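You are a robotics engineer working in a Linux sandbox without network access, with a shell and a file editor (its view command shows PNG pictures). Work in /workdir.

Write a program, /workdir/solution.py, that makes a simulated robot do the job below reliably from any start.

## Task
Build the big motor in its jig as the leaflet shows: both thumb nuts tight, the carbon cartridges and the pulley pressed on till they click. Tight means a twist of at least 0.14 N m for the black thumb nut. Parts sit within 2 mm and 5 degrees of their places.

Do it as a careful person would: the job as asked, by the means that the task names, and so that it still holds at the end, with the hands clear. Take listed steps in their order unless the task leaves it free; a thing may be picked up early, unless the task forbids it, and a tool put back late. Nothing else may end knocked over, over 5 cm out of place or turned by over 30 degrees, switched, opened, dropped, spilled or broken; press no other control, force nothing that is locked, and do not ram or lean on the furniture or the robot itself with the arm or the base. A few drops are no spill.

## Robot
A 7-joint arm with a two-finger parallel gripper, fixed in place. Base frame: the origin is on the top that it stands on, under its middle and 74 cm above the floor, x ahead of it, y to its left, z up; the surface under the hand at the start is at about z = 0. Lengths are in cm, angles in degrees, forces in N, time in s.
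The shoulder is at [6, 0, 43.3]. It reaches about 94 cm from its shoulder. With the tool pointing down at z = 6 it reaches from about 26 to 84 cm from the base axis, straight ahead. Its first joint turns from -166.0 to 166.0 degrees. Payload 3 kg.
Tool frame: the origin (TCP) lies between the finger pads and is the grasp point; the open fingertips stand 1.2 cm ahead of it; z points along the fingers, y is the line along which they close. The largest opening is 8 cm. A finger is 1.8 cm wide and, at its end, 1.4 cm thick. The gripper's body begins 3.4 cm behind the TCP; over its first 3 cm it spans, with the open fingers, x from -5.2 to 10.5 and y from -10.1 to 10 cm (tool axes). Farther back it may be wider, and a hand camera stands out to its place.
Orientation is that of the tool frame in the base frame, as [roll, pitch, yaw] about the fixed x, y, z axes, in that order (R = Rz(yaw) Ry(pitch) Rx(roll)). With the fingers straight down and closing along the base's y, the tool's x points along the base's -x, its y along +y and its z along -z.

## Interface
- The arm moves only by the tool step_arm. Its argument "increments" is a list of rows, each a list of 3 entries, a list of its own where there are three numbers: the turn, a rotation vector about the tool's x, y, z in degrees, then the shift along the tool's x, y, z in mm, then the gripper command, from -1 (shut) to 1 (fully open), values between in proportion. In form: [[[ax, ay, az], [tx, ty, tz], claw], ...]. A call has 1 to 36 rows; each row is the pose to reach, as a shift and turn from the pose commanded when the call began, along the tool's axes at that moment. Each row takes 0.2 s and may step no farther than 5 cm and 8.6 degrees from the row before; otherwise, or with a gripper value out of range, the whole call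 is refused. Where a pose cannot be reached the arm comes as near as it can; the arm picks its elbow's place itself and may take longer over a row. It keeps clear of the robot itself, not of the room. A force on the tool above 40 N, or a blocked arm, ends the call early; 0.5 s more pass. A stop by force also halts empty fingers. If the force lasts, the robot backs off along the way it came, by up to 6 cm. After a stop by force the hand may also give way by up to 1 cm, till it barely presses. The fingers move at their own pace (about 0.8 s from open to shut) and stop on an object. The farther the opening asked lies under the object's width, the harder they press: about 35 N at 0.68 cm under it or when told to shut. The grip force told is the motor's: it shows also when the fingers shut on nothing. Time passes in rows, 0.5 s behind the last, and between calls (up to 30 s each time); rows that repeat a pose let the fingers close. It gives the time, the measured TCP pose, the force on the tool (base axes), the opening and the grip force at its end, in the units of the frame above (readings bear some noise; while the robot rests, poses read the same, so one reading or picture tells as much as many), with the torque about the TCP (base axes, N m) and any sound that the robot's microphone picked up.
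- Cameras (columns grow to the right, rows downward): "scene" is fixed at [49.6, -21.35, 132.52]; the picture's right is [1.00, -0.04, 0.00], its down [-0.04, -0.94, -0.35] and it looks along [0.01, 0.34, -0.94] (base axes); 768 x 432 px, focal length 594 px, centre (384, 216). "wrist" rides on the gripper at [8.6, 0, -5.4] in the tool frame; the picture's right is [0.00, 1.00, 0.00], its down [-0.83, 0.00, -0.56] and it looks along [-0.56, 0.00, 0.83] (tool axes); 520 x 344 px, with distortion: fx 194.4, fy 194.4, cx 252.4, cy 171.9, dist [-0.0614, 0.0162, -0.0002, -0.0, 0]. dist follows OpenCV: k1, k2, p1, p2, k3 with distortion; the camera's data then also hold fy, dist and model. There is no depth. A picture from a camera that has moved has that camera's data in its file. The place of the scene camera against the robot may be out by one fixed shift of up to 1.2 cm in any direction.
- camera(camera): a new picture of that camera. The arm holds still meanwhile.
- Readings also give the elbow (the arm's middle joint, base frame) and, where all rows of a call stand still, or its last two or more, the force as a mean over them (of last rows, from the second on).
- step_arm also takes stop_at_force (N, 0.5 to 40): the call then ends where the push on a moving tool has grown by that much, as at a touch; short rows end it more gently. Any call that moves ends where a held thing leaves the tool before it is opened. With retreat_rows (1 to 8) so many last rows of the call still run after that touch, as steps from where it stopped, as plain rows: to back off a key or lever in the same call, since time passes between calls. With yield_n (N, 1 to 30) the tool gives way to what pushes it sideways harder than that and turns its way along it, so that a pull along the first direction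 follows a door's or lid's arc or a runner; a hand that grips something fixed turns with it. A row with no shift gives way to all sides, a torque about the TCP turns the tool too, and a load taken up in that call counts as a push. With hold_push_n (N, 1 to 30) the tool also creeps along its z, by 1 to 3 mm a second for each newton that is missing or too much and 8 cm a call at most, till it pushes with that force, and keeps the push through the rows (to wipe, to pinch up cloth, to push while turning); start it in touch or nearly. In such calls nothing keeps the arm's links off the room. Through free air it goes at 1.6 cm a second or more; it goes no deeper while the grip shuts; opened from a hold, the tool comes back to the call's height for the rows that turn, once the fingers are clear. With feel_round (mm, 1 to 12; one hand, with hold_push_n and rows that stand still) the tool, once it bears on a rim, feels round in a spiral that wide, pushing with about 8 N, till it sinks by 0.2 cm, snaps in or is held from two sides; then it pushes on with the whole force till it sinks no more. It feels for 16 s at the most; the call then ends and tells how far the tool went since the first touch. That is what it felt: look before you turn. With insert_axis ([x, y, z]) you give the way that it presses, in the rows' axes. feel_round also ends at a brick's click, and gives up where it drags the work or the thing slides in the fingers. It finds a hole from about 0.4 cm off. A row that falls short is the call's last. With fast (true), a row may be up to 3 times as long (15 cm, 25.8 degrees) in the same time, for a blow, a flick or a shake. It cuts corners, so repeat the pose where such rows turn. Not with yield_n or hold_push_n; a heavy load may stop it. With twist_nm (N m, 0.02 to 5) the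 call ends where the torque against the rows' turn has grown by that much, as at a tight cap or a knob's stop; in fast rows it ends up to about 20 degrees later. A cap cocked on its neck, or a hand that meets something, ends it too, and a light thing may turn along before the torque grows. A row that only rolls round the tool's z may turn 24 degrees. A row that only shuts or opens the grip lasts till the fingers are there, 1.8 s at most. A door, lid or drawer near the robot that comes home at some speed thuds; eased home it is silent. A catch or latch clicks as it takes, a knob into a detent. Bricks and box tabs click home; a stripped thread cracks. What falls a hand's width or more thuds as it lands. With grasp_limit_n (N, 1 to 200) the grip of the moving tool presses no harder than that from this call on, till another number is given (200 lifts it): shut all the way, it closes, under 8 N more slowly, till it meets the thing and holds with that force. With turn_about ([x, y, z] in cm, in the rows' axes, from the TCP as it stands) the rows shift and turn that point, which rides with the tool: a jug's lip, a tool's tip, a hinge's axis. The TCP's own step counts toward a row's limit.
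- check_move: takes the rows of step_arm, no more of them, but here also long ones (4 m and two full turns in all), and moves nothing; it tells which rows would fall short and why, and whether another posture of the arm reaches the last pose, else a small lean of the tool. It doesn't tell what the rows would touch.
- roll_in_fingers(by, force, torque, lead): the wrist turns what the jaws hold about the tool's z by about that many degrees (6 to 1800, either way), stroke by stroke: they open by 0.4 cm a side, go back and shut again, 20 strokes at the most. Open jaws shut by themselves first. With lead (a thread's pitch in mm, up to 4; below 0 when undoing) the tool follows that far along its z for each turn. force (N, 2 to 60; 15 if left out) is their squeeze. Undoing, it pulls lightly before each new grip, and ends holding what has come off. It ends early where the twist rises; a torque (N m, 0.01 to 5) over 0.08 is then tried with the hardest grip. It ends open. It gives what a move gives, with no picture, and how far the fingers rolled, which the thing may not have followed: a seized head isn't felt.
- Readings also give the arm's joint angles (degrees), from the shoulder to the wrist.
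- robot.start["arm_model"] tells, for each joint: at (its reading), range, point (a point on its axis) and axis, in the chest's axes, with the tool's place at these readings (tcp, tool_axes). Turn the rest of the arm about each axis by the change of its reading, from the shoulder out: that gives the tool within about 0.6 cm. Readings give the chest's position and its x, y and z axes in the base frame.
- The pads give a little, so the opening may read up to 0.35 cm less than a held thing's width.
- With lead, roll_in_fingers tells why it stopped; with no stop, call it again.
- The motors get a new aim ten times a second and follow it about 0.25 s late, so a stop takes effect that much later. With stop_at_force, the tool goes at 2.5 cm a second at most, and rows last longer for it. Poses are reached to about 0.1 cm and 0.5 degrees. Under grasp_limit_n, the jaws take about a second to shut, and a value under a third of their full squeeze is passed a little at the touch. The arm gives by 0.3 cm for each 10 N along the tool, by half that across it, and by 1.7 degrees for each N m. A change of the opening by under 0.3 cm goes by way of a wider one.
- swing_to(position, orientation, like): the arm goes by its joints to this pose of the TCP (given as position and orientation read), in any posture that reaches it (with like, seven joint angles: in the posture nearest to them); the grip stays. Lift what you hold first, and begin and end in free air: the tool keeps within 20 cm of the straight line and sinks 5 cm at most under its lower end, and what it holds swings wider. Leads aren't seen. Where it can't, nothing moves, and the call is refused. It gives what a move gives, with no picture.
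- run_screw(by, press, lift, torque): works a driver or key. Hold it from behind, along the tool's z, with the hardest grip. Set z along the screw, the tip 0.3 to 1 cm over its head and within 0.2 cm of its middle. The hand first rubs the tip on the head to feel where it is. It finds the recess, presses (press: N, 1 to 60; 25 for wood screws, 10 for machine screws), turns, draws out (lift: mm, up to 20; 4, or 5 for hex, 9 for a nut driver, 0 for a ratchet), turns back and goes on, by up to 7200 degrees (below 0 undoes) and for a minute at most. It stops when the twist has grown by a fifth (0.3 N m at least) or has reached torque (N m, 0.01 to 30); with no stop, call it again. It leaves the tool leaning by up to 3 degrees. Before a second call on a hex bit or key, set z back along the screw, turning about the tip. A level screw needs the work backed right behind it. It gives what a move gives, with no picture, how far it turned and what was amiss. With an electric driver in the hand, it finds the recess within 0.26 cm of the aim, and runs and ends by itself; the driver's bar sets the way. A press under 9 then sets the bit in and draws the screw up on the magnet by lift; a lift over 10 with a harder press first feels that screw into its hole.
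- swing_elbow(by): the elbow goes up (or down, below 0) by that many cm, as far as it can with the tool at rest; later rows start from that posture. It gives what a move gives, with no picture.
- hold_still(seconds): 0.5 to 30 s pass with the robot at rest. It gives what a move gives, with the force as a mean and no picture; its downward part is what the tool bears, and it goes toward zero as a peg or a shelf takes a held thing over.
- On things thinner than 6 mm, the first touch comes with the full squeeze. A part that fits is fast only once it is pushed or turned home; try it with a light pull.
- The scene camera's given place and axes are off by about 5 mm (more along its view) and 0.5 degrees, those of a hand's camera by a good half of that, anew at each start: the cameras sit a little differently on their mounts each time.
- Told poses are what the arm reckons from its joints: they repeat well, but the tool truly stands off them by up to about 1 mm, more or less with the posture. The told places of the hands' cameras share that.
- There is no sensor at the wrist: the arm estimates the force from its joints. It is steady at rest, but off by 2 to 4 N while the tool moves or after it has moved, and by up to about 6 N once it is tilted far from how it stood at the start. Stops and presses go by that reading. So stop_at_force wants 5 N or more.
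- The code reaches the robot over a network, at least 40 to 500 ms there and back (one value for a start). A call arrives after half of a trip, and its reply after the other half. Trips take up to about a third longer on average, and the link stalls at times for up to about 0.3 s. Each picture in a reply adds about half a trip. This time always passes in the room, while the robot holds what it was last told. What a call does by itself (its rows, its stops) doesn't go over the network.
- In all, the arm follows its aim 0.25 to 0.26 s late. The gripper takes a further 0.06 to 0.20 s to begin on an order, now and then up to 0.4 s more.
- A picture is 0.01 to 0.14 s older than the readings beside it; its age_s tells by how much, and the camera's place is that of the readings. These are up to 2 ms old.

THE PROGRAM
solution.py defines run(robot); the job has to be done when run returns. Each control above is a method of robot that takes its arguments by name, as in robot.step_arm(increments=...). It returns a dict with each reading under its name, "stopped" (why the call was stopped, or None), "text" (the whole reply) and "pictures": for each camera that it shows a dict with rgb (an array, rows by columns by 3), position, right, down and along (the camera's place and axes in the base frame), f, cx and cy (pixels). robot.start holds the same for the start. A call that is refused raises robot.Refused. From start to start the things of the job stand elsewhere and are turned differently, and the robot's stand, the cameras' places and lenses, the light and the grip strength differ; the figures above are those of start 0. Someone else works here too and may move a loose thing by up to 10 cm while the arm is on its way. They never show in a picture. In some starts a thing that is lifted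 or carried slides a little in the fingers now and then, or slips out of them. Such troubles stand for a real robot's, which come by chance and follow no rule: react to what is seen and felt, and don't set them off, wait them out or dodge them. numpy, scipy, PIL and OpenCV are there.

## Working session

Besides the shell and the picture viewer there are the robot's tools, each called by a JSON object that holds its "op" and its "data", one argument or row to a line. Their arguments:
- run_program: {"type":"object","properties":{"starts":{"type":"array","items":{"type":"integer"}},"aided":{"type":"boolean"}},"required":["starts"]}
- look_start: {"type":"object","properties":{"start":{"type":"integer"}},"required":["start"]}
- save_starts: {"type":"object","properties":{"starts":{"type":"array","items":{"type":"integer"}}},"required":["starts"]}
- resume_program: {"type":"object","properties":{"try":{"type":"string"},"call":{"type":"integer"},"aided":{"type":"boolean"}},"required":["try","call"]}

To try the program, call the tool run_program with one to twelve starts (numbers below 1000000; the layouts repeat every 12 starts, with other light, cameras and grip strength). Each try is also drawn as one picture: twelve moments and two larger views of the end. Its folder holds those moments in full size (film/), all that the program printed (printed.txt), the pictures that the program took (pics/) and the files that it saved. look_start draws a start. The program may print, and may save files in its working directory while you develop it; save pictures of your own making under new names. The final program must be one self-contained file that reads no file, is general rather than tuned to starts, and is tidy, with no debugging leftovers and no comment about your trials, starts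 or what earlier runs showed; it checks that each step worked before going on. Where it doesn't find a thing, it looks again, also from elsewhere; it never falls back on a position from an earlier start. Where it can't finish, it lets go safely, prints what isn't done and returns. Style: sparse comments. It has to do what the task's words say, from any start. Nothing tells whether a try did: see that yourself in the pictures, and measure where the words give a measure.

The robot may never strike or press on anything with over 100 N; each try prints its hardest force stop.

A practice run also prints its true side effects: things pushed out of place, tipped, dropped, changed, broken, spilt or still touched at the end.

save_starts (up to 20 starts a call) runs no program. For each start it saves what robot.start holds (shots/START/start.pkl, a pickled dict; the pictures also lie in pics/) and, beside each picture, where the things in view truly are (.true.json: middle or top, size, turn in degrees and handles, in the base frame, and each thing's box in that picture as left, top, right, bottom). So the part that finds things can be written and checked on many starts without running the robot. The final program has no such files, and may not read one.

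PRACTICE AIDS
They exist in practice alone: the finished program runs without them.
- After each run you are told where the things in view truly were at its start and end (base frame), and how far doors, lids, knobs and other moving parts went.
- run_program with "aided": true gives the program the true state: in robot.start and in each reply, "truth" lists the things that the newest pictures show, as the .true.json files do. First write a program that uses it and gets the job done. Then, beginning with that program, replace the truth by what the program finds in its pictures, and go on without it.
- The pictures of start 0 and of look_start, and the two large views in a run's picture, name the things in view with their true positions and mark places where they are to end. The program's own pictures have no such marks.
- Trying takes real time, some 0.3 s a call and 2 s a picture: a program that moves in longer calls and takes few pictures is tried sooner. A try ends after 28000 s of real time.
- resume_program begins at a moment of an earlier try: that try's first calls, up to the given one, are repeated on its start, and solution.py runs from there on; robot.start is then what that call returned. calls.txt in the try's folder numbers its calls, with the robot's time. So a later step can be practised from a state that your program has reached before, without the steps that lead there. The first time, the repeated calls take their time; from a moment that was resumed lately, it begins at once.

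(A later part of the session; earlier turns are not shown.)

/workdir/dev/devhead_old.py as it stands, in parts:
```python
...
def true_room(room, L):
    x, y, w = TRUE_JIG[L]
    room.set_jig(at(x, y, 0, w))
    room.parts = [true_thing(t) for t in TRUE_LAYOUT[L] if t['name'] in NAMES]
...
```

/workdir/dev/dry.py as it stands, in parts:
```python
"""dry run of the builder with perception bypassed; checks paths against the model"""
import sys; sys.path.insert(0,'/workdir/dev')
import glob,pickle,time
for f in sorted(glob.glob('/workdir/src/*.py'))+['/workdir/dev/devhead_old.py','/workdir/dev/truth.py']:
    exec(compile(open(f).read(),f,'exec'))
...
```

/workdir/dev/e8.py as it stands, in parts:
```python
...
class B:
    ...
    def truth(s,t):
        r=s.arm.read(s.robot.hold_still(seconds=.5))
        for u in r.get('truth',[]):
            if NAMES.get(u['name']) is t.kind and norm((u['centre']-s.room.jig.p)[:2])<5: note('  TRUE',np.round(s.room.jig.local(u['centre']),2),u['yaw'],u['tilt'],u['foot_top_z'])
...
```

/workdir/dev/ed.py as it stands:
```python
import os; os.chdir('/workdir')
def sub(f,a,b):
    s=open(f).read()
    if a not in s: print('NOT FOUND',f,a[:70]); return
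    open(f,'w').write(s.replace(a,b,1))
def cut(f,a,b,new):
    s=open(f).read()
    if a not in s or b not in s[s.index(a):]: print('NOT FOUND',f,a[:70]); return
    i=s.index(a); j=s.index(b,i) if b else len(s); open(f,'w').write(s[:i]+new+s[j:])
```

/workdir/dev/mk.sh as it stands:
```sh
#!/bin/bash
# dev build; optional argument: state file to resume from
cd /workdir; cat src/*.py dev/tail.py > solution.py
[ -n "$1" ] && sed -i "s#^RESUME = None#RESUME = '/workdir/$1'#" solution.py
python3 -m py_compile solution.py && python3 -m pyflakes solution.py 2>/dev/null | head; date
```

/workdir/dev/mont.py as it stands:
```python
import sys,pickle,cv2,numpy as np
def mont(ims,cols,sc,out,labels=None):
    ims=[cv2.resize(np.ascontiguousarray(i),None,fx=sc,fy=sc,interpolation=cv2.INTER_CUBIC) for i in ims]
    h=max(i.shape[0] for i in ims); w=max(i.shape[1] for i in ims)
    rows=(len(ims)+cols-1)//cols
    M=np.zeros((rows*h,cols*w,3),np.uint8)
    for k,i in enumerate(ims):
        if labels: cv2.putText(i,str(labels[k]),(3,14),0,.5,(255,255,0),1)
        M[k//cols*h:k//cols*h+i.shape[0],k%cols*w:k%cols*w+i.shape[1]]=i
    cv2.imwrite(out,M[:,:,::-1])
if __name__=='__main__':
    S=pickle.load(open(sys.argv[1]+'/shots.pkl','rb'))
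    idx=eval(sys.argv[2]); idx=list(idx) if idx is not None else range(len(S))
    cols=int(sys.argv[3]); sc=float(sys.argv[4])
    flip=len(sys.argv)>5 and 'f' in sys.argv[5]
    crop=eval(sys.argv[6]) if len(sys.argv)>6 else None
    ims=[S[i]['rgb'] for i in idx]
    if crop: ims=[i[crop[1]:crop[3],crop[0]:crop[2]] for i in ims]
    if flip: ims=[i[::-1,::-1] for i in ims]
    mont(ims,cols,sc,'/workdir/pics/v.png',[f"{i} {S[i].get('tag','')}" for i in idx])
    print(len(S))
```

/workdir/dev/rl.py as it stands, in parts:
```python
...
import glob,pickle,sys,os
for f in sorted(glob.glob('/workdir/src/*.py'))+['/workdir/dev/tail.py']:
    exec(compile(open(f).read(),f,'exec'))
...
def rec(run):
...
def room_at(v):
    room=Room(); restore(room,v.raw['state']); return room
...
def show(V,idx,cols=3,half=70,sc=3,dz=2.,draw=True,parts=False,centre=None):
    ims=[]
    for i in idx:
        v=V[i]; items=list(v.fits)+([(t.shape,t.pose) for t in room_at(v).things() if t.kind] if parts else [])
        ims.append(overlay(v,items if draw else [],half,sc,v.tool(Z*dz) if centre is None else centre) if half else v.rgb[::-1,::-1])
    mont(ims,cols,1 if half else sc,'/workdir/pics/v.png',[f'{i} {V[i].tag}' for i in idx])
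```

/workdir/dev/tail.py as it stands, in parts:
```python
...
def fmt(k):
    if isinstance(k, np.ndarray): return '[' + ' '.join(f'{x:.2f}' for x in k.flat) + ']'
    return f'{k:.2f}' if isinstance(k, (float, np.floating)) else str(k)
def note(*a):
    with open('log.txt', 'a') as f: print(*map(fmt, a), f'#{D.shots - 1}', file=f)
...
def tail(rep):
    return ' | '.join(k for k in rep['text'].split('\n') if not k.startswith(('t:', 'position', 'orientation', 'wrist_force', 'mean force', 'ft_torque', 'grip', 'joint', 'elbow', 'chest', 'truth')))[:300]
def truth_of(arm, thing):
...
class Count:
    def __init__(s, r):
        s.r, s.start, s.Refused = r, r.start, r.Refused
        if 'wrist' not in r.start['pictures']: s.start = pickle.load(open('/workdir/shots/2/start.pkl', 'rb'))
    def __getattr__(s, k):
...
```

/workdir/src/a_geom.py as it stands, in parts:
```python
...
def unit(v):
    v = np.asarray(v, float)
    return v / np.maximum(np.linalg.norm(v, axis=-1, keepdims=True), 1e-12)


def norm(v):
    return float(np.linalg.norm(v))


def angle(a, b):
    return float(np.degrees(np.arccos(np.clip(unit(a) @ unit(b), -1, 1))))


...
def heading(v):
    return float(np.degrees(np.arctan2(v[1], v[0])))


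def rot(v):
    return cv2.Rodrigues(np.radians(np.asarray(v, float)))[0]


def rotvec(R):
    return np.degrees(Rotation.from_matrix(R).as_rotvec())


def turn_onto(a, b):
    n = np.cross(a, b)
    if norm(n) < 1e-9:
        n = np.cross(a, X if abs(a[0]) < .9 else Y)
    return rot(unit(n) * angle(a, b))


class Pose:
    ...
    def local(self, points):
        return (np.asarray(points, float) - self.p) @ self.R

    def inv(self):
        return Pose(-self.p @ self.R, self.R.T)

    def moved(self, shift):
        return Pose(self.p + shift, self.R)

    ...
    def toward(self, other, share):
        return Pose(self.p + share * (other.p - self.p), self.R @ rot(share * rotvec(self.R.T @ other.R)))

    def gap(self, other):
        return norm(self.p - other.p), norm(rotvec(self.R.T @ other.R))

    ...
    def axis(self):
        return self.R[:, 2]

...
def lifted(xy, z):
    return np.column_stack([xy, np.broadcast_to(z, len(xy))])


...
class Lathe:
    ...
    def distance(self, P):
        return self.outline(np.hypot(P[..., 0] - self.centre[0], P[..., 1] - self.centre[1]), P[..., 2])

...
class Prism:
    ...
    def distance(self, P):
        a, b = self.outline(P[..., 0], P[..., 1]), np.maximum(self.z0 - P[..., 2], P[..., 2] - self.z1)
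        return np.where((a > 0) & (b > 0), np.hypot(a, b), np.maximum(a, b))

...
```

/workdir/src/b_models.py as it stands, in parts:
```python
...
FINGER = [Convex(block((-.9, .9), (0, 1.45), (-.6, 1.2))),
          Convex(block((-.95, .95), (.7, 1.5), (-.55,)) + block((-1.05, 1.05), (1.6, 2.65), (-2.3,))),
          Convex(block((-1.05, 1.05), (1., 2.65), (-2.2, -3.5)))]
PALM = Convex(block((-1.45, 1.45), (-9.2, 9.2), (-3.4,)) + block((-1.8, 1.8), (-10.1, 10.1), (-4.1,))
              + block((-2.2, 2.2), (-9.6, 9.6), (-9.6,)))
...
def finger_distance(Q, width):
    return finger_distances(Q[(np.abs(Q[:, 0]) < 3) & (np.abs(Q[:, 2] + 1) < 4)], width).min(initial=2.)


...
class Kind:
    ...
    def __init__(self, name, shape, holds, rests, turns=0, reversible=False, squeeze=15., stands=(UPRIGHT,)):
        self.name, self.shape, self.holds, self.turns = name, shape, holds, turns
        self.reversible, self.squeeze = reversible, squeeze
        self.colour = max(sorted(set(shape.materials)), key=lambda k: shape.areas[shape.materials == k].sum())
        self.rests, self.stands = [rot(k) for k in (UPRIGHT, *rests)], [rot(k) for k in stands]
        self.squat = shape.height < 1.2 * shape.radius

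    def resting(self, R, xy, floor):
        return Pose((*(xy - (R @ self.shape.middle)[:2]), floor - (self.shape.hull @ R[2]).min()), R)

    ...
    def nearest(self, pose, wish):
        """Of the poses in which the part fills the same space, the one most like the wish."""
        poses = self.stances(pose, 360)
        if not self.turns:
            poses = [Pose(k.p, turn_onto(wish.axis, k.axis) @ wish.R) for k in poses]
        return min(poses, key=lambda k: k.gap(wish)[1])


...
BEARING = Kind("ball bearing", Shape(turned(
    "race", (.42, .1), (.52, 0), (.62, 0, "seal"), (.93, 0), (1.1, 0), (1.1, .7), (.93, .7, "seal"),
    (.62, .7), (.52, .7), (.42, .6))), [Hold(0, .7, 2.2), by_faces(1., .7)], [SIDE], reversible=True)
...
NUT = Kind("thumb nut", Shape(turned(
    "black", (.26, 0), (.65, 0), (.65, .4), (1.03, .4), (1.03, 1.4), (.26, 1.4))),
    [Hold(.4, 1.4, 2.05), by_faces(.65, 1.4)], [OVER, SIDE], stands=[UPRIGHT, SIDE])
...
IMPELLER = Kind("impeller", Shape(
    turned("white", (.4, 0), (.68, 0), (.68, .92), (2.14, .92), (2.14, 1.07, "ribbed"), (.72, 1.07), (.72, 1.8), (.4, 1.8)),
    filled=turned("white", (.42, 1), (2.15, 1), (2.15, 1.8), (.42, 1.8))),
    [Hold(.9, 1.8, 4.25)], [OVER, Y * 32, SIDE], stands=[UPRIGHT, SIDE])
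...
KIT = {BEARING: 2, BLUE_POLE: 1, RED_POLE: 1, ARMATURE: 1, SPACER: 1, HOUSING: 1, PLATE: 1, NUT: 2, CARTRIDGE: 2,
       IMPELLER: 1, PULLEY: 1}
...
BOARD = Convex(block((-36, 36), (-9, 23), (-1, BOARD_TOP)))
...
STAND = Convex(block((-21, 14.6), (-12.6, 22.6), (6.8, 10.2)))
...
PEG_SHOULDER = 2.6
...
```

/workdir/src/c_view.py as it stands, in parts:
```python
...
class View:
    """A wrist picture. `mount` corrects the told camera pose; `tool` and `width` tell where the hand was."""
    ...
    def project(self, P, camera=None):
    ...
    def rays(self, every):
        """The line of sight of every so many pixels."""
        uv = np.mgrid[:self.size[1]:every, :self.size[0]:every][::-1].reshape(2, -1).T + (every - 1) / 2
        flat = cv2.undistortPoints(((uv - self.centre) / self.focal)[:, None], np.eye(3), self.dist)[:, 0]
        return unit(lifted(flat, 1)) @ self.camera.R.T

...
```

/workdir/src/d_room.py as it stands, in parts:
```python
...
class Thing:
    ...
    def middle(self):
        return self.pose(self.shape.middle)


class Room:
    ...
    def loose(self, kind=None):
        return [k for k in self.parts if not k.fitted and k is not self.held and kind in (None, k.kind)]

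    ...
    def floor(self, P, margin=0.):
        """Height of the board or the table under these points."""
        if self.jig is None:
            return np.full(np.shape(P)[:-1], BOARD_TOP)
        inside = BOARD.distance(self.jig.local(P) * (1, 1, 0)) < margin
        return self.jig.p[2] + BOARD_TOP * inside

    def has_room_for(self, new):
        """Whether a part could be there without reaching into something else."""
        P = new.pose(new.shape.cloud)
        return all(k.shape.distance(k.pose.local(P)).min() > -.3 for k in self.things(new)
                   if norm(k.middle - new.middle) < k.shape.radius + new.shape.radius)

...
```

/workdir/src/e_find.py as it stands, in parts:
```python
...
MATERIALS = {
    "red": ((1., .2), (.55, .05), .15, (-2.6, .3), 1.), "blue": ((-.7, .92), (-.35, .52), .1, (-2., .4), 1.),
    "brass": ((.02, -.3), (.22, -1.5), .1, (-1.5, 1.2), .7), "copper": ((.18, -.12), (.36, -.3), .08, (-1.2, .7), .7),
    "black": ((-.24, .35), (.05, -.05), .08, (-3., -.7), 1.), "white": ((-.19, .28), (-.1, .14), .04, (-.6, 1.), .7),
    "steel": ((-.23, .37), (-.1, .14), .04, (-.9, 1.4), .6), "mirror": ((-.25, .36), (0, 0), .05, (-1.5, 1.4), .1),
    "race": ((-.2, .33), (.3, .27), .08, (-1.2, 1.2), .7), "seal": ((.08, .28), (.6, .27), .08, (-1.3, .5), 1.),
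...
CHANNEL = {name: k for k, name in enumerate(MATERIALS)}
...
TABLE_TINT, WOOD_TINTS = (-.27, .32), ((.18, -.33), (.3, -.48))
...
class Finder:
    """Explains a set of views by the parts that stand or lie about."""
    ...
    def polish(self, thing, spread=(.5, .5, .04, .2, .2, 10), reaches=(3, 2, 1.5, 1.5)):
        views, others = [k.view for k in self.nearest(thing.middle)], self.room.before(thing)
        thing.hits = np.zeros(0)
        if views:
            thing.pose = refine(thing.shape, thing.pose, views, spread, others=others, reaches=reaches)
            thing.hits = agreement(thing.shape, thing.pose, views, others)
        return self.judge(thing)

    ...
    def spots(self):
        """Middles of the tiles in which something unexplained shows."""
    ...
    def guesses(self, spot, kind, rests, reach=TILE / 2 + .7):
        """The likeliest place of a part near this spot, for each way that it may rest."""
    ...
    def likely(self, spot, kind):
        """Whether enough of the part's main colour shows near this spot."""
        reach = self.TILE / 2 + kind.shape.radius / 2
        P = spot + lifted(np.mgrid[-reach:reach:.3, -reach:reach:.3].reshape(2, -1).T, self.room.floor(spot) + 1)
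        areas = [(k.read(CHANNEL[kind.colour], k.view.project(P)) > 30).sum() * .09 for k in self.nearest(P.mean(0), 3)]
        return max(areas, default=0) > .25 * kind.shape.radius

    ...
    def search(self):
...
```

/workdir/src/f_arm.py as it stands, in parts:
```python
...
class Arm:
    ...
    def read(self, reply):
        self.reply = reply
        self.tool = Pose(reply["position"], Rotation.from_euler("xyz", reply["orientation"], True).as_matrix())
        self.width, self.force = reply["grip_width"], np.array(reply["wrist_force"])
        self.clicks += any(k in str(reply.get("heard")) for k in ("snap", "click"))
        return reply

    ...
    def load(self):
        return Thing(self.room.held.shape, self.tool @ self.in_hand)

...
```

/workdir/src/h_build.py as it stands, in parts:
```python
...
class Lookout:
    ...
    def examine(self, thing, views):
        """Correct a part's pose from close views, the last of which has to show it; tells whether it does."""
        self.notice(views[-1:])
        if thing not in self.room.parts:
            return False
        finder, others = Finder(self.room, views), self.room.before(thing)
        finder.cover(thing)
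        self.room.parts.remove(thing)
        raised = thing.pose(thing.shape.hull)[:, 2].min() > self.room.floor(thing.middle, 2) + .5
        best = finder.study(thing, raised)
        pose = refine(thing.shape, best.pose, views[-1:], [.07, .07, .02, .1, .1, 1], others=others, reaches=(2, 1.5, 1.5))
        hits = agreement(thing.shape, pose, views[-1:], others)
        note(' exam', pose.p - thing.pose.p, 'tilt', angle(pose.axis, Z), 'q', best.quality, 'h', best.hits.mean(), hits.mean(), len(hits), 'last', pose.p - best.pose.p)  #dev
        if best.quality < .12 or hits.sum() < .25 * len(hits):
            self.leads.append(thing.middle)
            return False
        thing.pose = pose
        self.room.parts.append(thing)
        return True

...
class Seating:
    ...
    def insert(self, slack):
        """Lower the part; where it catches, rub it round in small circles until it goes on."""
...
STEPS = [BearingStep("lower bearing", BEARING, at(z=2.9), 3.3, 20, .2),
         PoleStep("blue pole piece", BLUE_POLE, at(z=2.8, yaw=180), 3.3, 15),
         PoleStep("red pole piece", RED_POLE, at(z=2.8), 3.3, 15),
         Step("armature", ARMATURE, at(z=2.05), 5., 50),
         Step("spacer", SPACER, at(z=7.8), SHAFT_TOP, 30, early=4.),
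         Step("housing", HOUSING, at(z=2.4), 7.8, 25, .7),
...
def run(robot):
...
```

```bash
cd /workdir; grep -A4 "20:0[6-9]" /tmp/mem.log | sed -n 1,30p | cut -c1-110 | grep -v process_api | awk 'NR<16'; PYTHONPATH=dev python3 - <<'E'
from ed import *
sub('src/h_build.py',"raised = thing.pose(thing.shape.hull)[:, 2].min() > self.room.floor(thing.middle, 2) + .5","raised = bool(thing.pose(thing.shape.hull)[:, 2].min() > self.room.floor(thing.middle, 2) + .5)")
E
cat > dev/toy.py <<'E'
"""toy world with drawn pictures and crude physics: exercises the logic offline.  toy.py LAYOUT [seed slip move]"""
import sys,os; sys.path.insert(0,'/workdir/dev')
import glob,pickle,time
from scipy.spatial import cKDTree
for f in sorted(glob.glob('/workdir/src/*.py'))+['/workdir/dev/devhead_old.py','/workdir/dev/truth.py','/workdir/dev/tail.py']:
    exec(compile(open(f).read(),f,'exec'))
L=int(sys.argv[1])%12; SEED,SLIP,MOVE=[eval(k) for k in sys.argv[2:5]] or (0,0,0)
out=f'/workdir/runs/toy{L}_{SEED}'; os.system(f'rm -rf {out}; mkdir -p {out}'); os.chdir(out)
rng=np.random.default_rng(SEED); WOOD=np.array([.24,-.4])
def colour(t,level): g=150*np.exp(level); return np.array([g*np.exp(t[0]+WOOD[0]),g,g*np.exp(t[1]+WOOD[1])])
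COL={n:colour(np.add(a,b)/2 if n!='mirror' else a,np.mean(s)-.15*(n=='white')+.3*(n=='white')) for n,(a,b,_,s,_) in MATERIALS.items()}; COL['wood']=colour((0,0),0)
TREES={}
class Toy:
    class Refused(Exception): pass
    def __init__(s):
        s.start=pickle.load(open(f'/workdir/shots/{L}/start.pkl','rb')); s.room=Room(); true_room(s.room,L)
        for t in s.room.parts:
            if t.kind is BEARING: t.pose.p[2]=PEG_SHOULDER
            else: s.settle(t)
        s.pose=Pose(s.start['position'],Rotation.from_euler('xyz',s.start['orientation'],True).as_matrix()); s.t=0; s.w=8; s.held=None; s.turned={}
        v=View(s.start['pictures']['wrist'],s.pose,8,Pose()); s.lens=s.pose.inv()@v.told; s.rays=v.rays(1)@v.told.R
    def settle(s,t,wild=False):
        R=t.pose.R if not wild else Rotation.random(random_state=rng).as_matrix()
        rests=t.kind.rests+[rot(Y*180)]*t.kind.reversible
        if not t.kind.turns: d=[abs(np.arccos(k[2,2])-np.arccos(np.clip(R[2,2],-1,1))) for k in rests]; k=rests[np.argmin(d)]; R=rot(Z*heading(R[:,2]))@k
        else: k=max(rests,key=lambda k:k[2]@R[2]); R=turn_onto(R@k[2],Z)@R
        t.pose=t.kind.resting(R,t.middle[:2],s.room.floor(t.middle,.3))
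    def place(s,t,pose):
        for st in STEPS:
            if getattr(st,'kind',None) is t.kind and norm((s.room.jig(st.place.p)-pose.p)[:2])<.35 and abs(pose.axis[2])>.98 and not any(k.fitted and k.step is st for k in s.room.parts): return st
    def blocked(s,pose,force):
        if not s.held: return any(k.fitted and finger_distance(pose.local(k.pose(k.shape.cloud)),s.w)<-.1 for k in s.room.parts)
        p=pose@s.rel; st=s.place(s.held,p); P=p(s.held.shape.hull)
        if st: return P[:,2].min()<st.place.p[2]+.5*(isinstance(st,ClickStep) and force<14)-.02
        return (P[:,2]-s.room.floor(P)).min()<-.03
    def step_arm(s,increments,stop_at_force=0,**kw):
        assert 0<len(increments)<=36
        la,lt=np.zeros(3),np.zeros(3); a0=s.pose; heard=stop=None
        for a,t,g in increments:
            d=rotvec(rot(la).T@rot(a))
            assert norm(np.subtract(t,lt))<=50 and (norm(d)<=8.6 or norm(d[:2])<.1 and abs(d[2])<=24 and norm(np.subtract(t,lt))<.1),(d,t,lt); la,lt=a,t
            goal,begin=a0@Pose(np.array(t)/10,rot(a)),s.pose; s.t+=.2
            n=int(begin.gap(goal)[0]/.03)+1 if stop_at_force else 1
            for k in range(n):
                nxt=begin.toward(goal,(k+1)/n)
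                if stop_at_force and nxt.p[2]<s.pose.p[2]-1e-4 and s.blocked(nxt,stop_at_force): stop='touch'; break
                s.pose=nxt
            if s.held:
                s.held.pose=s.pose@s.rel
                if goal.p[2]>begin.p[2]+.5 and not s.held.fitted and rng.random()<SLIP:
                    note('TOY slip',s.held.kind.name); s.held.pose=s.held.pose.moved(lifted(rng.normal(size=(1,2))*2,0)[0]); s.settle(s.held,True); s.held=None; s.w=0; stop='the thing left the tool'
            if stop: break
            want=4*(g+1)
            if s.held and want>s.w+.1:
                t,s.held=s.held,None; st=s.place(t,t.pose)
                if t.fitted: pass
                elif st: t.pose,t.fitted,t.step=s.room.jig@st.place,True,st
                else: s.settle(t)
            if not s.held:
                if want<s.w-.05:
                    for w in np.arange(s.w,want,-.04):
                        hit=[k for k in s.room.parts if norm(k.middle-s.pose.p)<8 and all(finger_distance(Q[Q[:,1]*sd>0],w)<0 for Q in [s.pose.local(k.pose(k.shape.points))] for sd in (1,-1))]
                        if hit: s.held,s.rel,want=hit[0],s.pose.inv()@hit[0].pose,w; break
                s.w=want
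        if stop_at_force>14 and stop: heard='snap'
        tz=0
        if s.held and s.held.kind is NUT and s.held.fitted: s.held.pose=s.room.jig@s.held.step.place.moved(-Z*.5); s.rel=s.pose.inv()@s.held.pose; tz=.3
        if MOVE and not s.held and rng.random()<MOVE and s.pose.p[2]>8:
            t=min(s.room.loose(),key=lambda k:norm(k.middle-s.pose.p),default=None)
            if t:
                old=t.pose; t.pose=t.pose.moved(rot(Z*rng.uniform(0,360))@X*rng.uniform(2,8)); s.settle(t)
                if not s.room.has_room_for(t) or STAND.distance(t.middle)<3: t.pose=old
                else: note('TOY move',t.kind.name,t.middle)
        s.t+=.9
        return dict(s.start,position=s.pose.p,orientation=Rotation.from_matrix(s.pose.R).as_euler('xyz',True),t=s.t,grip_width=s.w,text='',heard=heard,stopped=stop,ft_torque=[0,0,tz])
    def hold_still(s,seconds): return s.step_arm([[[0,0,0],[0,0,0],-1 if s.held else s.w/4-1]])
    def check_move(s,increments): s.t+=.3; return dict(text='ok')
    def camera(s,camera):
        s.t+=.5; c=s.pose@s.lens; Rr=s.rays@c.R.T; depth=c.p[2]/np.maximum(-Rr[:,2],1e-3); rgb=np.tile(colour(TABLE_TINT,0),(len(Rr),1))
        solids=[(BOARD,s.room.jig,COL['wood']),(STAND,Pose(),(60,60,60)),(PALM,s.pose,(220,220,220))]+[(k,Pose(s.pose(Y*sd*s.w/2),s.pose.R@np.diag([1,sd,1])),(40,40,40)) for k in FINGER for sd in (1,-1)]
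        for k,p,col in solids:
            a=k.planes[:,:3]@p.local(c.p)+k.planes[:,3]; b=(Rr@p.R)@k.planes[:,:3].T; t=-a/np.where(abs(b)<1e-9,1e-9,b)
            tin=np.where(b<0,t,0); t0=tin.max(1); m=(t0<np.where(b>0,t,1e9).min(1))&(t0<depth)&(t0>0); depth[m]=t0[m]; rgb[m]=np.outer(.8+.2*np.abs(k.planes[tin[m].argmax(1),:3]@p.R[2]),col)
        for k in s.room.fixed+s.room.parts:
            sh=k.shape; o=k.middle-c.p; mid=Rr@o; h=sh.radius**2+.1-(o@o-mid**2); idx=np.flatnonzero((h>0)&(mid>0)); t=mid[idx]-np.sqrt(h[idx]); end=np.minimum(2*mid[idx]-t,depth[idx])
            e,r=k.pose.local(c.p),Rr[idx]@k.pose.R; live=np.arange(len(idx)); hit=np.zeros(len(idx),bool)
            for _ in range(60):
                if not len(live): break
                d=sh.distance(e+t[live,None]*r[live]); hit[live[d<.005]]=True; t[live]+=np.maximum(d,.02)*(d>=.005); live=live[(d>=.005)&(t[live]<end[live])]
            if hit.any():
                if sh not in TREES: TREES[sh]=cKDTree(sh.points+.1*sh.normals)
                P=e+t[hit,None]*r[hit]; N=unit(np.stack([sh.distance(P+.02*a)-sh.distance(P-.02*a) for a in np.eye(3)],1)); j=TREES[sh].query(P+.1*N)[1]
                shade=.75+.3*(N@k.pose.R.T)@unit(np.array([.3,.2,1.]))
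                rgb[idx[hit]]=np.array([COL[m] for m in sh.materials[j]])*shade[:,None]*np.where(sh.materials[j]=='ribbed',.8+.2*np.sign(np.sin(12*np.arctan2(P[:,1],P[:,0]))),1)[:,None]; depth[idx[hit]]=t[hit]
        im=(cv2.GaussianBlur(rgb.reshape(344,520,3),(0,0),.6)+rng.normal(size=(344,520,3))*1.5).clip(0,255).astype(np.uint8)
        return dict(pictures={camera:dict(s.start['pictures'][camera],rgb=im,position=c.p,right=c.R[:,0],down=c.R[:,1],along=c.R[:,2])})
T=Toy(); run(T); print('L',L,'t',round(T.t),'cpu',round(time.process_time()),'fitted',sum(k.fitted for k in T.room.parts))
E
timeout 570 python3 dev/toy.py 2 2>&1 | tail -20 | cut -c1-200; cut -c1-170 runs/toy2_0/log.txt | sed -n 15,45p
```

```text
20:06:19
Mem:            3984         325        3554          13         327        3659
%CPU   RSS CMD
--
20:06:39
Mem:            3984         495        3377          13         333        3489
%CPU   RSS CMD
--
20:06:59
Mem:            3984         531        3332          13         342        3452
%CPU   RSS CMD
/workdir/src/h_build.py:95: RuntimeWarning: Mean of empty slice.
  note(' exam', pose.p - thing.pose.p, 'tilt', angle(pose.axis, Z), 'q', best.quality, 'h', best.hits.mean(), hits.mean(), len(hits), 'last', pose.p - best.pose.p)  #dev
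numpy/_core/_methods.py:144: RuntimeWarning: invalid value encountered in scalar divide
  ret = ret.dtype.type(ret / rcount)
impeller: no impeller was found.
Not done: impeller, pulley
L 2 t 832 cpu 146 fitted 12
STEP 0 lower bearing call 46 t 63.30 cpu 30.66 MB 309 #15
 exam [-0.02 0.00 0.00] tilt 0.00 q 0.94 h 0.72 0.72 113 last [0.00 0.00 0.00] #16
 plan True w 2.20 ov 0.39 lean 0.00 0.02 lean 0.00 3.42 [51.00 15.50 3.09] #16
 exam [-0.01 -0.01 -0.01] tilt 0.00 q 0.94 h 0.75 0.78 171 last [-0.00 -0.00 -0.00] #17
 grip [0.00 0.00 0.00] 2.16 2.20 [0.00 0.00 0.00] #17
 inhand 0.63 [0.01 0.01 0.00] [0.02 0.21 0.00] 0.63 [0.01 0.00 0.00] [0.01 0.23 0.00] w 2.16 #18
 anchor [0.00 0.00 0.00] -0.05 #18
 inhand 0.61 [0.00 0.01 0.00] [-0.02 -0.02 0.00] 0.61 [0.00 0.01 0.00] [-0.01 -0.02 0.00] w 2.16 #19
 anchor [0.02 -0.00 -0.00] 0.04 #19
  stop 0.00 [0.00 0.00 0.00] #19
 inhand 0.62 [-0.02 0.01 0.00] [0.04 0.20 -0.00] 0.62 [-0.03 0.01 0.01] [0.02 -0.04 0.00] w 2.16 #20
 anchor [0.03 -0.00 -0.01] 0.08 #20
  down? -0.01 0.40 #20
   HEARD snap 102.70 #20
  press [-0.00 0.00 -0.10] [0.00 0.00 0.00] #20
 verify [0.01 0.01 0.02] 0.70 [-0.00 -0.02 0.23] 0.58 [-0.01 0.01 0.71] 0.45 #21
STEP 1 blue pole piece call 77 t 109.20 cpu 38.86 MB 493 #21
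 exam [0.01 0.01 -0.01] tilt 0.02 q 0.93 h 0.80 0.80 142 last [-0.00 -0.00 0.00] #22
 plan True w 0.77 ov 1.20 lean 0.02 0.28 lean 0.00 0.42 [51.00 15.50 2.79] #22
 exam [0.01 0.01 -0.01] tilt 0.02 q 0.94 h 0.84 0.90 145 last [0.01 0.00 0.00] #23
 grip [-0.00 -0.00 0.00] 0.57 0.77 [0.00 0.00 0.00] #23
 inhand 0.80 [0.01 0.00 -0.01] [0.11 -0.05 -0.11] 0.80 [0.02 0.00 -0.01] [0.10 -0.09 -0.13] w 0.57 #24
 anchor [-0.01 0.00 0.00] -0.09 #24
 inhand 0.73 [0.02 -0.00 -0.01] [0.03 0.24 -0.14] 0.74 [0.03 -0.00 -0.01] [0.02 0.23 -0.16] w 0.57 #25
 anchor [0.02 -0.00 -0.01] 0.02 #25
  slide 0.10 0.05 -0.10 #25
 inhand 0.74 [0.01 -0.00 -0.01] [0.03 -0.02 0.01] 0.74 [0.02 -0.00 -0.02] [0.03 -0.01 -0.04] w 0.57 #26
 anchor [0.03 -0.01 -0.01] 0.00 #26
  down? -0.09 0.12 #26
 verify [-0.01 0.00 0.01] 0.85 [-0.02 0.01 0.09] 0.85 [-0.03 -0.03 0.56] 0.64 #27
STEP 2 red pole piece call 104 t 152.70 cpu 45.79 MB 493 #27
```

```bash
cd /workdir; dev/mk.sh; cat > /tmp/t.py <<'E'
import sys; sys.path.insert(0,'/workdir/dev')
from rl import *
V=rec('021_start50'); room=room_at(V[16]); F=Finder(room,[V[i] for i in range(2,16)])
p=np.array([74.7,14.2,2.7]); print([ (fmt(s)) for s in F.spots() if norm((s-p)[:2])<6], F.likely(p*(1,1,0),IMPELLER))
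for g in F.guesses(p*(1,1,0),IMPELLER,IMPELLER.rests):
    q=g.quality; F.polish(g); note(g.middle,angle(g.pose.axis,Z),q,g.quality,g.evidence,g.seen)
ids=[k.view.n for k in F.nearest(p)]; print(ids)
show(V,ids,4,40,4,centre=p)
print(len([l for l in open('/workdir/runs/021_start55/log.txt') if 'found' in l]))
E
python3 /tmp/t.py; grep found runs/021_start55/log.txt | cut -c7-80
```

```text
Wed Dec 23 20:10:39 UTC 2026
['[70.88 11.43 -0.05]', '[70.88 15.43 -0.05]', '[74.88 11.42 -0.05]', '[74.88 15.42 -0.05]', '[78.88 15.42 -0.05]'] False
[74.70 14.21 2.71] 0.02 0.71 0.72 15.51 3.55
[74.67 14.20 2.69] 179.96 0.15 0.18 3.92 3.55
[74.73 14.27 2.87] 32.00 0.56 0.54 11.29 3.64
[73.77 14.73 3.90] 90.01 0.26 0.26 3.65 3.51
[12, 11, 13, 10]
13
 ball bearing [38.53 20.90 2.91] 0.02 0.80 #15
 ball bearing [63.58 20.88 2.93] 0.01 0.79 #15
 end plate [72.71 39.30 2.44] 0.09 0.80 #15
 armature [23.82 24.46 7.31] 0.04 0.78 #15
 blue pole piece [32.21 13.87 2.12] 0.02 0.84 #15
 thumb nut [64.82 41.81 2.48] 179.99 0.73 #15
 red pole piece [18.09 28.60 3.91] 0.00 0.77 #15
 pulley [57.45 12.74 0.68] 0.01 0.66 #15
 thumb nut [73.74 25.18 2.48] 180.00 0.65 #15
 carbon cartridge [80.85 36.83 3.28] 0.01 0.71 #15
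 carbon cartridge [59.68 24.81 3.26] 0.00 0.74 #15
 brass spacer [40.86 39.74 2.57] 0.01 0.75 #15
 motor housing [46.73 39.06 4.79] 0.17 0.44 #15
```

View /workdir/pics/v.png

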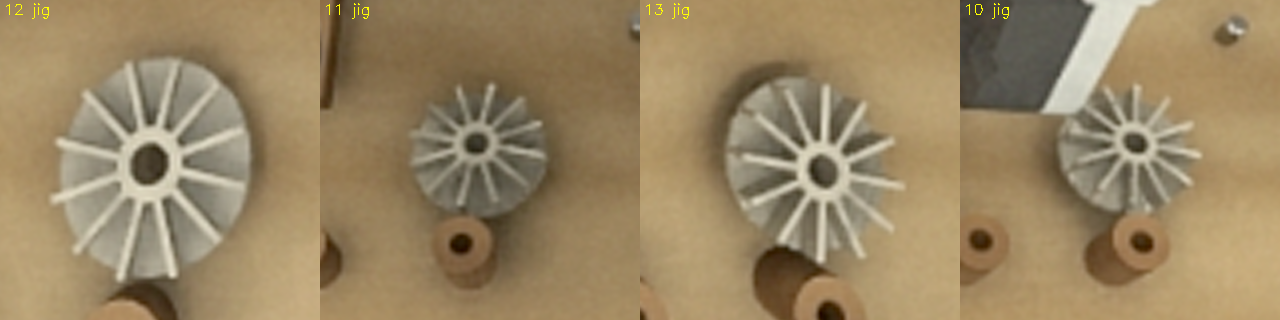

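```bash
cd /workdir; PYTHONPATH=dev python3 - <<'E'
from ed import *
sub('src/b_models.py',"""        self.colour = max(sorted(set(shape.materials)), key=lambda k: shape.areas[shape.materials == k].sum())
""","""        self.colours = [k for k in sorted(set(shape.materials))
                        if shape.areas[shape.materials == k].sum() > .22 * shape.areas.sum()]
""")
sub('src/e_find.py','''        areas = [(k.read(CHANNEL[kind.colour], k.view.project(P)) > 30).sum() * .09 for k in self.nearest(P.mean(0), 3)]
''','''        areas = [(k.read(CHANNEL[colour], k.view.project(P)) > 30).sum() * .09
                 for k in self.nearest(P.mean(0), 3) for colour in kind.colours]
''')
sub('src/e_find.py',"Whether enough of the part's main colour shows","Whether enough of a main colour of the part shows")
E
cat > /tmp/t.py <<'E'
import sys; sys.path.insert(0,'/workdir/dev')
from rl import *
print({k.name:[str(c) for c in k.colours] for k in KIT})
for r in ('021_start50','021_start55'):
    V=rec(r); room=room_at(V[16]); room.parts=[]; t=time.time(); F=Finder(room,[V[i] for i in range(2,16)]); print(len(F.search()),time.time()-t)
E
python3 /tmp/t.py; dev/mk.sh;  (for i in $(seq 1 400); do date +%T; free -m | sed -n 2p; ps -eo pcpu,rss,cmd --sort=-rss | head -2 | cut -c1-20; sleep 30; done > /tmp/mem.log 2>&1 &)
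```

```text
{'ball bearing': ['race'], 'blue pole piece': ['blue'], 'red pole piece': ['red'], 'armature': ['mixed'], 'brass spacer': ['brass'], 'motor housing': ['mirror'], 'end plate': ['steel'], 'thumb nut': ['black'], 'carbon cartridge': ['black', 'brass'], 'impeller': ['ribbed', 'white'], 'pulley': ['brass']}
14 20.76423454284668
14 16.104011297225952
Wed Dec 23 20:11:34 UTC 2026
```

{"op": "run_program", "data": {
  "starts": [50,55],
  "aided": true
}}

```text
start 50: the program ran to its end; ended at 1131 s after 728 calls; force stops 0; side effects: none; picture: runs/022_start50/film.png
truly, at the start (base frame, cm): red pole piece middle [43.2, 25.4, 3.9], turned -3.0 degrees; blue pole piece middle [20.1, 28.5, 3.9], turned 142.0 degrees; ball bearing middle [38.5, 11.0, 3.0], turned 0.0 degrees; ball bearing middle [63.5, 11.0, 3.0], turned 0.0 degrees; armature middle [63.0, 4.5, 5.5], turned 79.0 degrees; steel motor housing middle [30.2, 11.4, 4.8], turned -44.0 degrees; brass spacer middle [50.7, 3.4, 0.8], turned 82.0 degrees; motor end plate middle [59.6, 28.9, 2.5], turned 2.0 degrees; white impeller middle [74.8, 14.3, 2.7], turned -41.0 degrees; black thumb nut middle [42.0, 3.5, 0.7], turned -108.0 degrees; black thumb nut middle [86.8, 14.4, 2.5], turned -23.0 degrees; carbon cartridge middle [48.4, 9.5, 3.3], turned 78.0 degrees; carbon cartridge middle [58.0, 9.1, 3.3], turned -105.0 degrees; brass pulley middle [46.5, 4.1, 0.7], turned 10.0 degrees; motor end bell middle [51.0, 15.5, 6.2], turned 0.0 degrees; big motor board middle [51.0, 22.5, 2.6], turned 0.0 degrees
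truly, at the end (base frame, cm): steel motor housing middle [51.0, 15.5, 5.4], turned -28.0 degrees; motor end plate middle [51.1, 15.5, 9.1], turned -1.0 degrees; white impeller middle [51.1, 15.5, 11.0], turned -58.0 degrees; black thumb nut middle [47.7, 15.5, 10.1], turned 158.0 degrees; black thumb nut middle [54.3, 15.5, 10.1], turned -86.0 degrees; carbon cartridge middle [51.0, 13.4, 9.3], turned -105.0 degrees; brass pulley middle [51.1, 15.5, 12.6], turned -1.0 degrees; motor end bell middle [51.0, 15.5, 6.2], turned 0.0 degrees; big motor board middle [51.0, 22.5, 2.6], turned 0.0 degrees; leaflet middle [44.5, 51.0, 13.3], turned 0.0 degrees
solution.py:1666: RuntimeWarning: Mean of empty slice.
  note(' exam', pose.p - thing.pose.p, 'tilt', angle(pose.axis, Z), 'q', best.quality, 'h', best.hits.mean(), hits.mean(), len(hits), 'last', pose.p - best.pose.p)  #dev
  ret = ret.dtype.type(ret / rcount)
The motor is built.

start 55: the program ran to its end; ended at 1570 s after 1217 calls; force stops 4, the hardest at 43 N; side effects: none; picture: runs/022_start55/film.png
truly, at the start (base frame, cm): red pole piece middle [18.1, 28.8, 3.9], turned -62.0 degrees; blue pole piece middle [32.2, 14.0, 2.1], turned 136.0 degrees; ball bearing middle [38.5, 21.0, 3.0], turned 0.0 degrees; ball bearing middle [63.5, 21.0, 3.0], turned 0.0 degrees; armature middle [23.8, 24.6, 7.3], turned 177.0 degrees; steel motor housing middle [46.7, 39.1, 4.8], turned 135.0 degrees; brass spacer middle [40.9, 39.7, 2.6], turned -77.0 degrees; motor end plate middle [72.7, 39.4, 2.5], turned -55.0 degrees; white impeller middle [74.0, 11.2, 0.9], turned -83.0 degrees; black thumb nut middle [73.7, 25.3, 2.5], turned -70.0 degrees; black thumb nut middle [64.7,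 41.7, 2.5], turned 74.0 degrees; carbon cartridge middle [59.6, 24.9, 3.3], turned -119.0 degrees; carbon cartridge middle [80.8, 36.9, 3.3], turned -170.0 degrees; brass pulley middle [57.4, 12.9, 0.7], turned -147.0 degrees; motor end bell middle [51.0, 25.5, 6.2], turned 0.0 degrees
truly, at the end (base frame, cm): red pole piece middle [51.0, 29.8, 3.1], turned -13.0 degrees; blue pole piece middle [49.1, 24.8, 3.8], turned 3.0 degrees; ball bearing middle [51.0, 25.4, 3.5], turned -37.0 degrees; ball bearing middle [63.4, 20.9, 3.0], turned 0.0 degrees; armature middle [43.7, 7.5, 5.5], turned -154.0 degrees; steel motor housing middle [46.6, 39.0, 4.8], turned 135.0 degrees; brass spacer middle [40.8, 39.7, 2.6], turned -77.0 degrees; motor end plate middle [72.6, 39.3, 2.5], turned -55.0 degrees; white impeller middle [74.0, 11.2, 0.9], turned -83.0 degrees; black thumb nut middle [73.6, 25.2, 2.5], turned -70.0 degrees; black thumb nut middle [64.6, 41.6, 2.5], turned 74.0 degrees; carbon cartridge middle [59.5, 24.8, 3.3], turned -119.0 degrees; carbon cartridge middle [80.7, 36.8, 3.3], turned -170.0 degrees; brass pulley middle [57.4, 12.9, 0.7], turned -147.0 degrees; motor end bell middle [50.9, 25.4, 6.2], turned 0.0 degrees; big motor board middle [50.9, 32.4, 2.6], turned 0.0 degrees
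red pole piece: the red pole piece doesn't go in.
red pole piece: the hand met something on its way.
red pole piece: the hand met something on its way.
red pole piece: the hand met something on its way.
red pole piece: the hand met something on its way.
armature: the armature doesn't go in.
armature: the armature doesn't go in.
armature: the arm didn't get there (out of reach).
armature: the armature doesn't go in.
armature: the armature doesn't go in.
armature: the armature doesn't go in.
Not done: armature, spacer, housing, end plate, upper bearing, first thumb nut, second thumb nut, first thumb nut tight, second thumb nut tight, first carbon cartridge, second carbon cartridge, impeller, pulley
```

```bash
cd /workdir; grep -v -e inhand -e anchor -e " found" -e " exam" -e "HEARD" runs/022_start50/log.txt | cut -c1-150 | grep -v "STOPPED.*push on" | head -150
```

```text
jig [50.88 15.44 -0.04] -0.41 0.71 [0.07 -0.13 -0.19] #7
STEP 0 lower bearing call 62 t 70.20 cpu 25.25 MB 325 #15
 plan True w 2.20 ov 0.39 lean -0.01 0.01 lean 0.00 3.42 [50.88 15.44 3.06] #16
 grip [0.01 0.01 -0.01] 2.11 2.20 [0.30 -0.10 0.30] #17
  stop 0.11 [-1.90 -1.20 2.40] #19
  down? 0.12 0.40 #20
   STOPPED stopped in row 16: the force on the tool changed by as much as was asked; the commanded pose now lies on the row's line, as far along as th
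  press [0.06 0.03 0.02] [-0.80 1.90 -0.60] #20
 verify [0.01 -0.01 0.00] 0.71 [-0.01 -0.02 0.18] 0.70 [0.01 -0.01 0.73] 0.49 #21
  TRUE [0.11 0.06 0.09] 2.00 0 #21
STEP 1 blue pole piece call 104 t 147.60 cpu 28.45 MB 479 #21
 plan True w 0.77 ov 1.20 lean 0.02 0.62 lean 0.00 0.42 [50.88 15.44 2.76] #22
 grip [-0.00 0.01 -0.01] 0.75 0.77 [0.00 -0.30 -0.20] #23
   STOPPED stopped in row 7: the force on the tool changed by as much as was asked; the commanded pose now lies on the row's line, as far along as the
  slide 0.10 0.30 0.30 #25
  slide 0 0.30 0.30 #25
  slide -0.08 0.30 0.14 #25
  down? 0.02 0.12 #26
 verify [-0.00 0.01 0.09] 0.63 [-0.02 0.01 0.16] 0.62 [-0.01 0.02 0.73] 0.49 #27
  TRUE [0.13 0.15 0.04] 1.00 0 #27
STEP 2 red pole piece call 142 t 201.30 cpu 31.09 MB 479 #27
 plan True w 0.77 ov 1.20 lean 0.02 0.24 lean 0.00 0.53 [50.88 15.44 2.76] #28
 grip [-0.03 0.04 0.04] 0.77 0.77 [-1.00 -1.30 0.10] #29
   STOPPED stopped in row 6: the force on the tool changed by as much as was asked; the commanded pose now lies on the row's line, as far along as the
  slide 0.10 0.28 0.24 #31
  slide 0 0.28 0.24 #31
  slide -0.08 0.28 0.26 #31
  slide -0.16 0.28 0.26 #31
  slide -0.24 0.28 0.10 #31
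  down? -0.06 0.12 #32
 verify [-0.06 0.01 0.09] 0.78 [-0.07 0.01 0.15] 0.78 [-0.07 0.01 0.39] 0.68 #33
  TRUE [0.11 0.08 0.04] -2.00 0 #33
STEP 3 armature call 184 t 257.60 cpu 33.70 MB 479 #33
 plan True w 0.80 ov 1.75 lean -0.05 0.00 lean 0.00 0.00 [50.88 15.44 2.01] #34
 grip [-0.00 -0.08 -0.05] 0.78 0.80 [-1.20 2.00 -0.20] #35
   STOPPED stopped in row 18: the force on the tool changed by as much as was asked; the commanded pose now lies on the row's line, as far along as th
  stop 0.11 [-0.20 -0.60 -1.80] #37
  down? 0.10 0.20 #38
 verify [-0.04 -0.04 0.05] 0.80 [-0.03 -0.05 0.06] 0.80 [-0.01 -0.01 0.72] 0.44 #39
  TRUE [0.12 0.06 0.03] 93.00 0 #39
STEP 4 spacer call 220 t 306.70 cpu 36.83 MB 483 #39
 plan True w 1.28 ov 0.76 lean -0.00 0.11 lean 0.00 2.00 [50.88 15.44 7.76] #40
 gone brass spacer [50.57 3.45 0.76] -0.46 1.00 #41
 gone brass spacer [45.03 -0.19 0.74] -0.37 1.00 #42
 plan True w 1.28 ov 0.76 lean 0.01 0.00 lean 0.00 2.00 [50.88 15.44 7.76] #43
 grip [0.02 0.00 0.01] 1.23 1.28 [-0.50 1.90 1.50] #44
 shaft [0.02 0.01 0.00] #45
   STOPPED stopped in row 29: the force on the tool changed by as much as was asked; the commanded pose now lies on the row's line, as far along as th
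  stop -0.04 [-1.20 2.20 0.90] #45
  down? -0.05 0.20 #46
 verify [0.01 -0.00 0.06] 0.52 [0.01 -0.01 0.29] 0.50 [0.01 -0.00 0.79] 0.44 #47
  TRUE [0.12 0.06 0.04] 101.00 0 #47
STEP 5 housing call 261 t 362.80 cpu 40.56 MB 557 #47
 plan True w 5.30 ov 0.52 lean 11.95 1.08 lean 12.00 2.52 [50.88 15.44 3.06] #48
 grip [0.02 -0.04 -0.03] 5.19 5.30 [-1.80 -0.90 1.10] #49
  stop 0.02 [-1.20 -0.60 -1.50] #51
  down? 0.00 0.20 #52
 verify [-0.01 0.02 -0.17] 0.79 [-0.03 0.01 0.29] 0.58 [-0.03 0.01 0.41] 0.57 #53
  TRUE [0.11 0.06 0.04] -27.00 0 #53
STEP 6 end plate call 297 t 411.30 cpu 43.58 MB 557 #53
 plan True w 5.40 ov 0.76 lean 0.01 0.29 lean 0.00 2.34 [50.88 15.44 8.36] #54
 grip [-0.01 0.03 0.04] 5.40 5.40 [-1.20 1.60 1.00] #55
   STOPPED stopped in row 10: the force on the tool changed by as much as was asked; the commanded pose now lies on the row's line, as far along as th
  stop 0.94 [-1.10 -0.50 -1.00] #57
  down? 0.95 0.20 #58
   STOPPED stopped in row 10: the force on the tool changed by as much as was asked; the commanded pose now lies on the row's line, as far along as th
  stop 0.85 [-0.90 0.30 -0.90] #59
  rubbed 0.07 0 #59
   STOPPED stopped in row 6: the force on the tool changed by as much as was asked; the commanded pose now lies on the row's line, as far along as the
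  stop 0.03 [-0.90 2.10 1.60] #59
  down? 0.00 0.20 #60
 verify [-0.00 0.06 0.01] 0.77 [0.04 0.06 0.17] 0.52 [0.06 -0.03 0.63] 0.40 #61
  TRUE [0.12 0.16 0.04] 0.00 0 #61
STEP 7 upper bearing call 355 t 488.40 cpu 49.21 MB 557 #61
 plan True w 2.20 ov 0.39 lean 0.02 0.00 lean 0.00 1.54 [50.88 15.44 9.56] #62
 grip [0.00 -0.01 0.03] 2.16 2.20 [0.10 1.00 1.00] #63
 shaft [-0.01 -0.00 -0.00] #64
  stop 0.08 [-2.10 1.50 2.00] #64
  down? 0.11 0.40 #65
   STOPPED stopped in row 15: the force on the tool changed by as much as was asked; the commanded pose now lies on the row's line, as far along as th
  press [0.07 0.04 0.02] [-0.70 1.00 1.20] #65
 verify [0.00 0.00 0.01] 0.62 [-0.02 -0.00 0.28] 0.48 [-0.01 0.00 0.78] 0.40 #66
  TRUE [0.11 0.06 0.09] 29.00 0 #66
STEP 8 first thumb nut call 393 t 544.80 cpu 51.57 MB 557 #66
 plan True w 2.05 ov 1.00 lean 0.01 0.18 lean 0.00 0.04 [47.58 15.46 9.86] #67
 grip [0.02 -0.01 0.04] 1.90 2.05 [-2.40 -0.80 0.50] #68
   STOPPED stopped in row 6: the force on the tool changed by as much as was asked; the commanded pose now lies on the row's line, as far along as the
  stop 0.06 [-3.00 -1.00 -1.00] #70
  down? 0.04 0.20 #71
 verify [-0.02 0.01 -0.03] 0.63 [0.01 -0.03 0.48] 0.28 [0.02 -0.03 0.87] 0.34 #72
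  TRUE [0.11 0.04 0.04] -128.00 0 #72
STEP 9 second thumb nut call 428 t 588.70 cpu 53.86 MB 557 #72
 plan True w 2.05 ov 1.00 lean -18.00 2.08 lean -18.00 1.18 [54.18 15.41 9.86] #73
 grip [-0.03 -0.03 0.06] 1.92 2.05 [-0.30 0.60 -0.30] #74
   STOPPED stopped in row 6: the force on the tool changed by as much as was asked; the commanded pose now lies on the row's line, as far along as the
  stop 0.02 [-1.50 1.80 1.20] #76
  down? 0.00 0.20 #77
 verify [-0.01 -0.01 -0.01] 0.68 [-0.02 0.02 0.42] 0.27 [-0.01 0.02 0.86] 0.32 #78
  TRUE [0.11 0.09 0.04] -37.00 0 #78
STEP 10 first thumb nut tight call 461 t 632.90 cpu 56.09 MB 557 #78
  tight 0.16 [0.16 0.04 0.09 0.31 0.24] 1.90 #79
STEP 11 second thumb nut tight call 503 t 752.00 cpu 56.48 MB 557 #79
  tight 0.19 [0.17 -0.06 0.09 0.09 0.03 0.14 0.17 0.19 0.13 0.20 -0.11] 1.99 #80
  tight 0.07 [0.18 0.20 0.17 -0.05 0.21 0.15 0.12 0.28 0.29] 1.98 #80
STEP 12 first carbon cartridge call 568 t 906.40 cpu 56.91 MB 557 #80
 plan True w 1.20 ov 0.90 lean 0.00 1.43 lean 0.00 1.35 [50.90 17.48 7.76] #81
 grip [0.02 0.03 0.04] 1.09 1.20 [1.90 0.20 -0.10] #82
   STOPPED stopped in row 6: the force on the tool changed by as much as was asked; the commanded pose now lies on the row's line, as far along as the
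  stop 1.07 [-1.40 0.90 -0.20] #84
  rubbed 0.07 0 #84
   STOPPED stopped in row 4: the force on the tool changed by as much as was asked; the commanded pose now lies on the row's line, as far along as the
  stop 0.69 [0.30 1.60 2.20] #84
  rubbed 0.07 0 #84
  stop -0.19 [-0.50 3.70 5.50] #84
  down? -0.21 0.65 #85
  push 15 -0.45 [0.00 1.40 13.90] #85
  push 25 -0.48 [0.70 -1.70 21.40] #85
   STOPPED stopped in row 20: the force on the tool changed by as much as was asked; the commanded pose now lies on the row's line, as far along as th
  press [0.16 -0.08 0.11] [0.20 1.10 2.90] #85
  press [0.41 -0.00 0.02] [-2.90 -2.00 30.60] #85
 verify [0.04 -0.00 -0.05] 0.43 [0.03 -0.00 0.38] 0.38 [0.02 -0.00 0.70] 0.24 #86
  TRUE [0.20 0.72 0.54] -119.00 61 #86
STEP 13 second carbon cartridge call 629 t 1002.80 cpu 60.03 MB 557 #86
 plan True w 1.20 ov 0.90 lean -0.01 0.04 lean 0.00 1.36 [50.87 13.40 7.76] #87
 grip [0.04 0.00 -0.04] 1.09 1.20 [0.90 -2.10 0.60] #88
   STOPPED stopped in row 10: the force on the tool changed by as much as was asked; the commanded pose now lies on the row's line, as far along as th
  stop 0.50 [-0.30 0.70 -2.80] #90
  down? 0.52 0.65 #91
   STOPPED heard: snap | stopped in row 13: the force on the tool changed by as much as was asked; the commanded pose now lies on the row's line, as f
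  push 15 0.01 [-1.90 -0.40 2.80] #91
 verify [0.03 0.00 -0.05] 0.71 [0.03 -0.00 0.28] 0.45 [0.03 0.00 0.90] 0.41 #92
  TRUE [0.23 0.00 0.04] -105.00 1 #92
STEP 14 impeller call 668 t 1051.40 cpu 62.69 MB 557 #92
 plan True w 4.25 ov 0.90 lean -0.01 0.00 lean 0.00 0.74 [50.88 15.44 10.06] #93
 grip [-0.03 0.01 -0.00] 4.19 4.25 [-0.10 -0.40 -0.80] #94
   STOPPED stopped in row 17: the force on the tool changed by as much as was asked; the commanded pose now lies on the row's line, as far along as th
  stop -0.03 [-1.90 1.00 0.80] #95
  down? -0.03 0.20 #96
 verify [0.01 0.00 0.01] 0.63 [0.01 -0.01 0.35] 0.46 [0.01 0.01 0.69] 0.46 #97
  TRUE [0.12 0.06 0.04] -58.00 0 #97
STEP 15 pulley call 698 t 1091.70 cpu 65.03 MB 557 #97
 plan True w 2.40 ov 1.04 lean 0.01 0.01 lean 0.00 0.60 [50.88 15.44 11.86] #98
 grip [-0.01 -0.01 -0.01] 2.34 2.40 [-2.80 1.10 1.20] #99
   STOPPED heard: snap | stopped in row 8: the force on the tool changed by as much as was asked; the commanded pose now lies on the row's line, as fa
  stop 0.03 [-0.70 1.40 1.00] #100
  down? 0.05 0.65 #101
 verify [0.00 -0.02 0.04] 0.69 [0.00 0.00 0.37] 0.40 [0.02 -0.01 0.73] 0.27 #102
  TRUE [0.22 0.06 0.04] -1.00 0 #102
END call 728 cpu 67.32 MB 557 #102
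```

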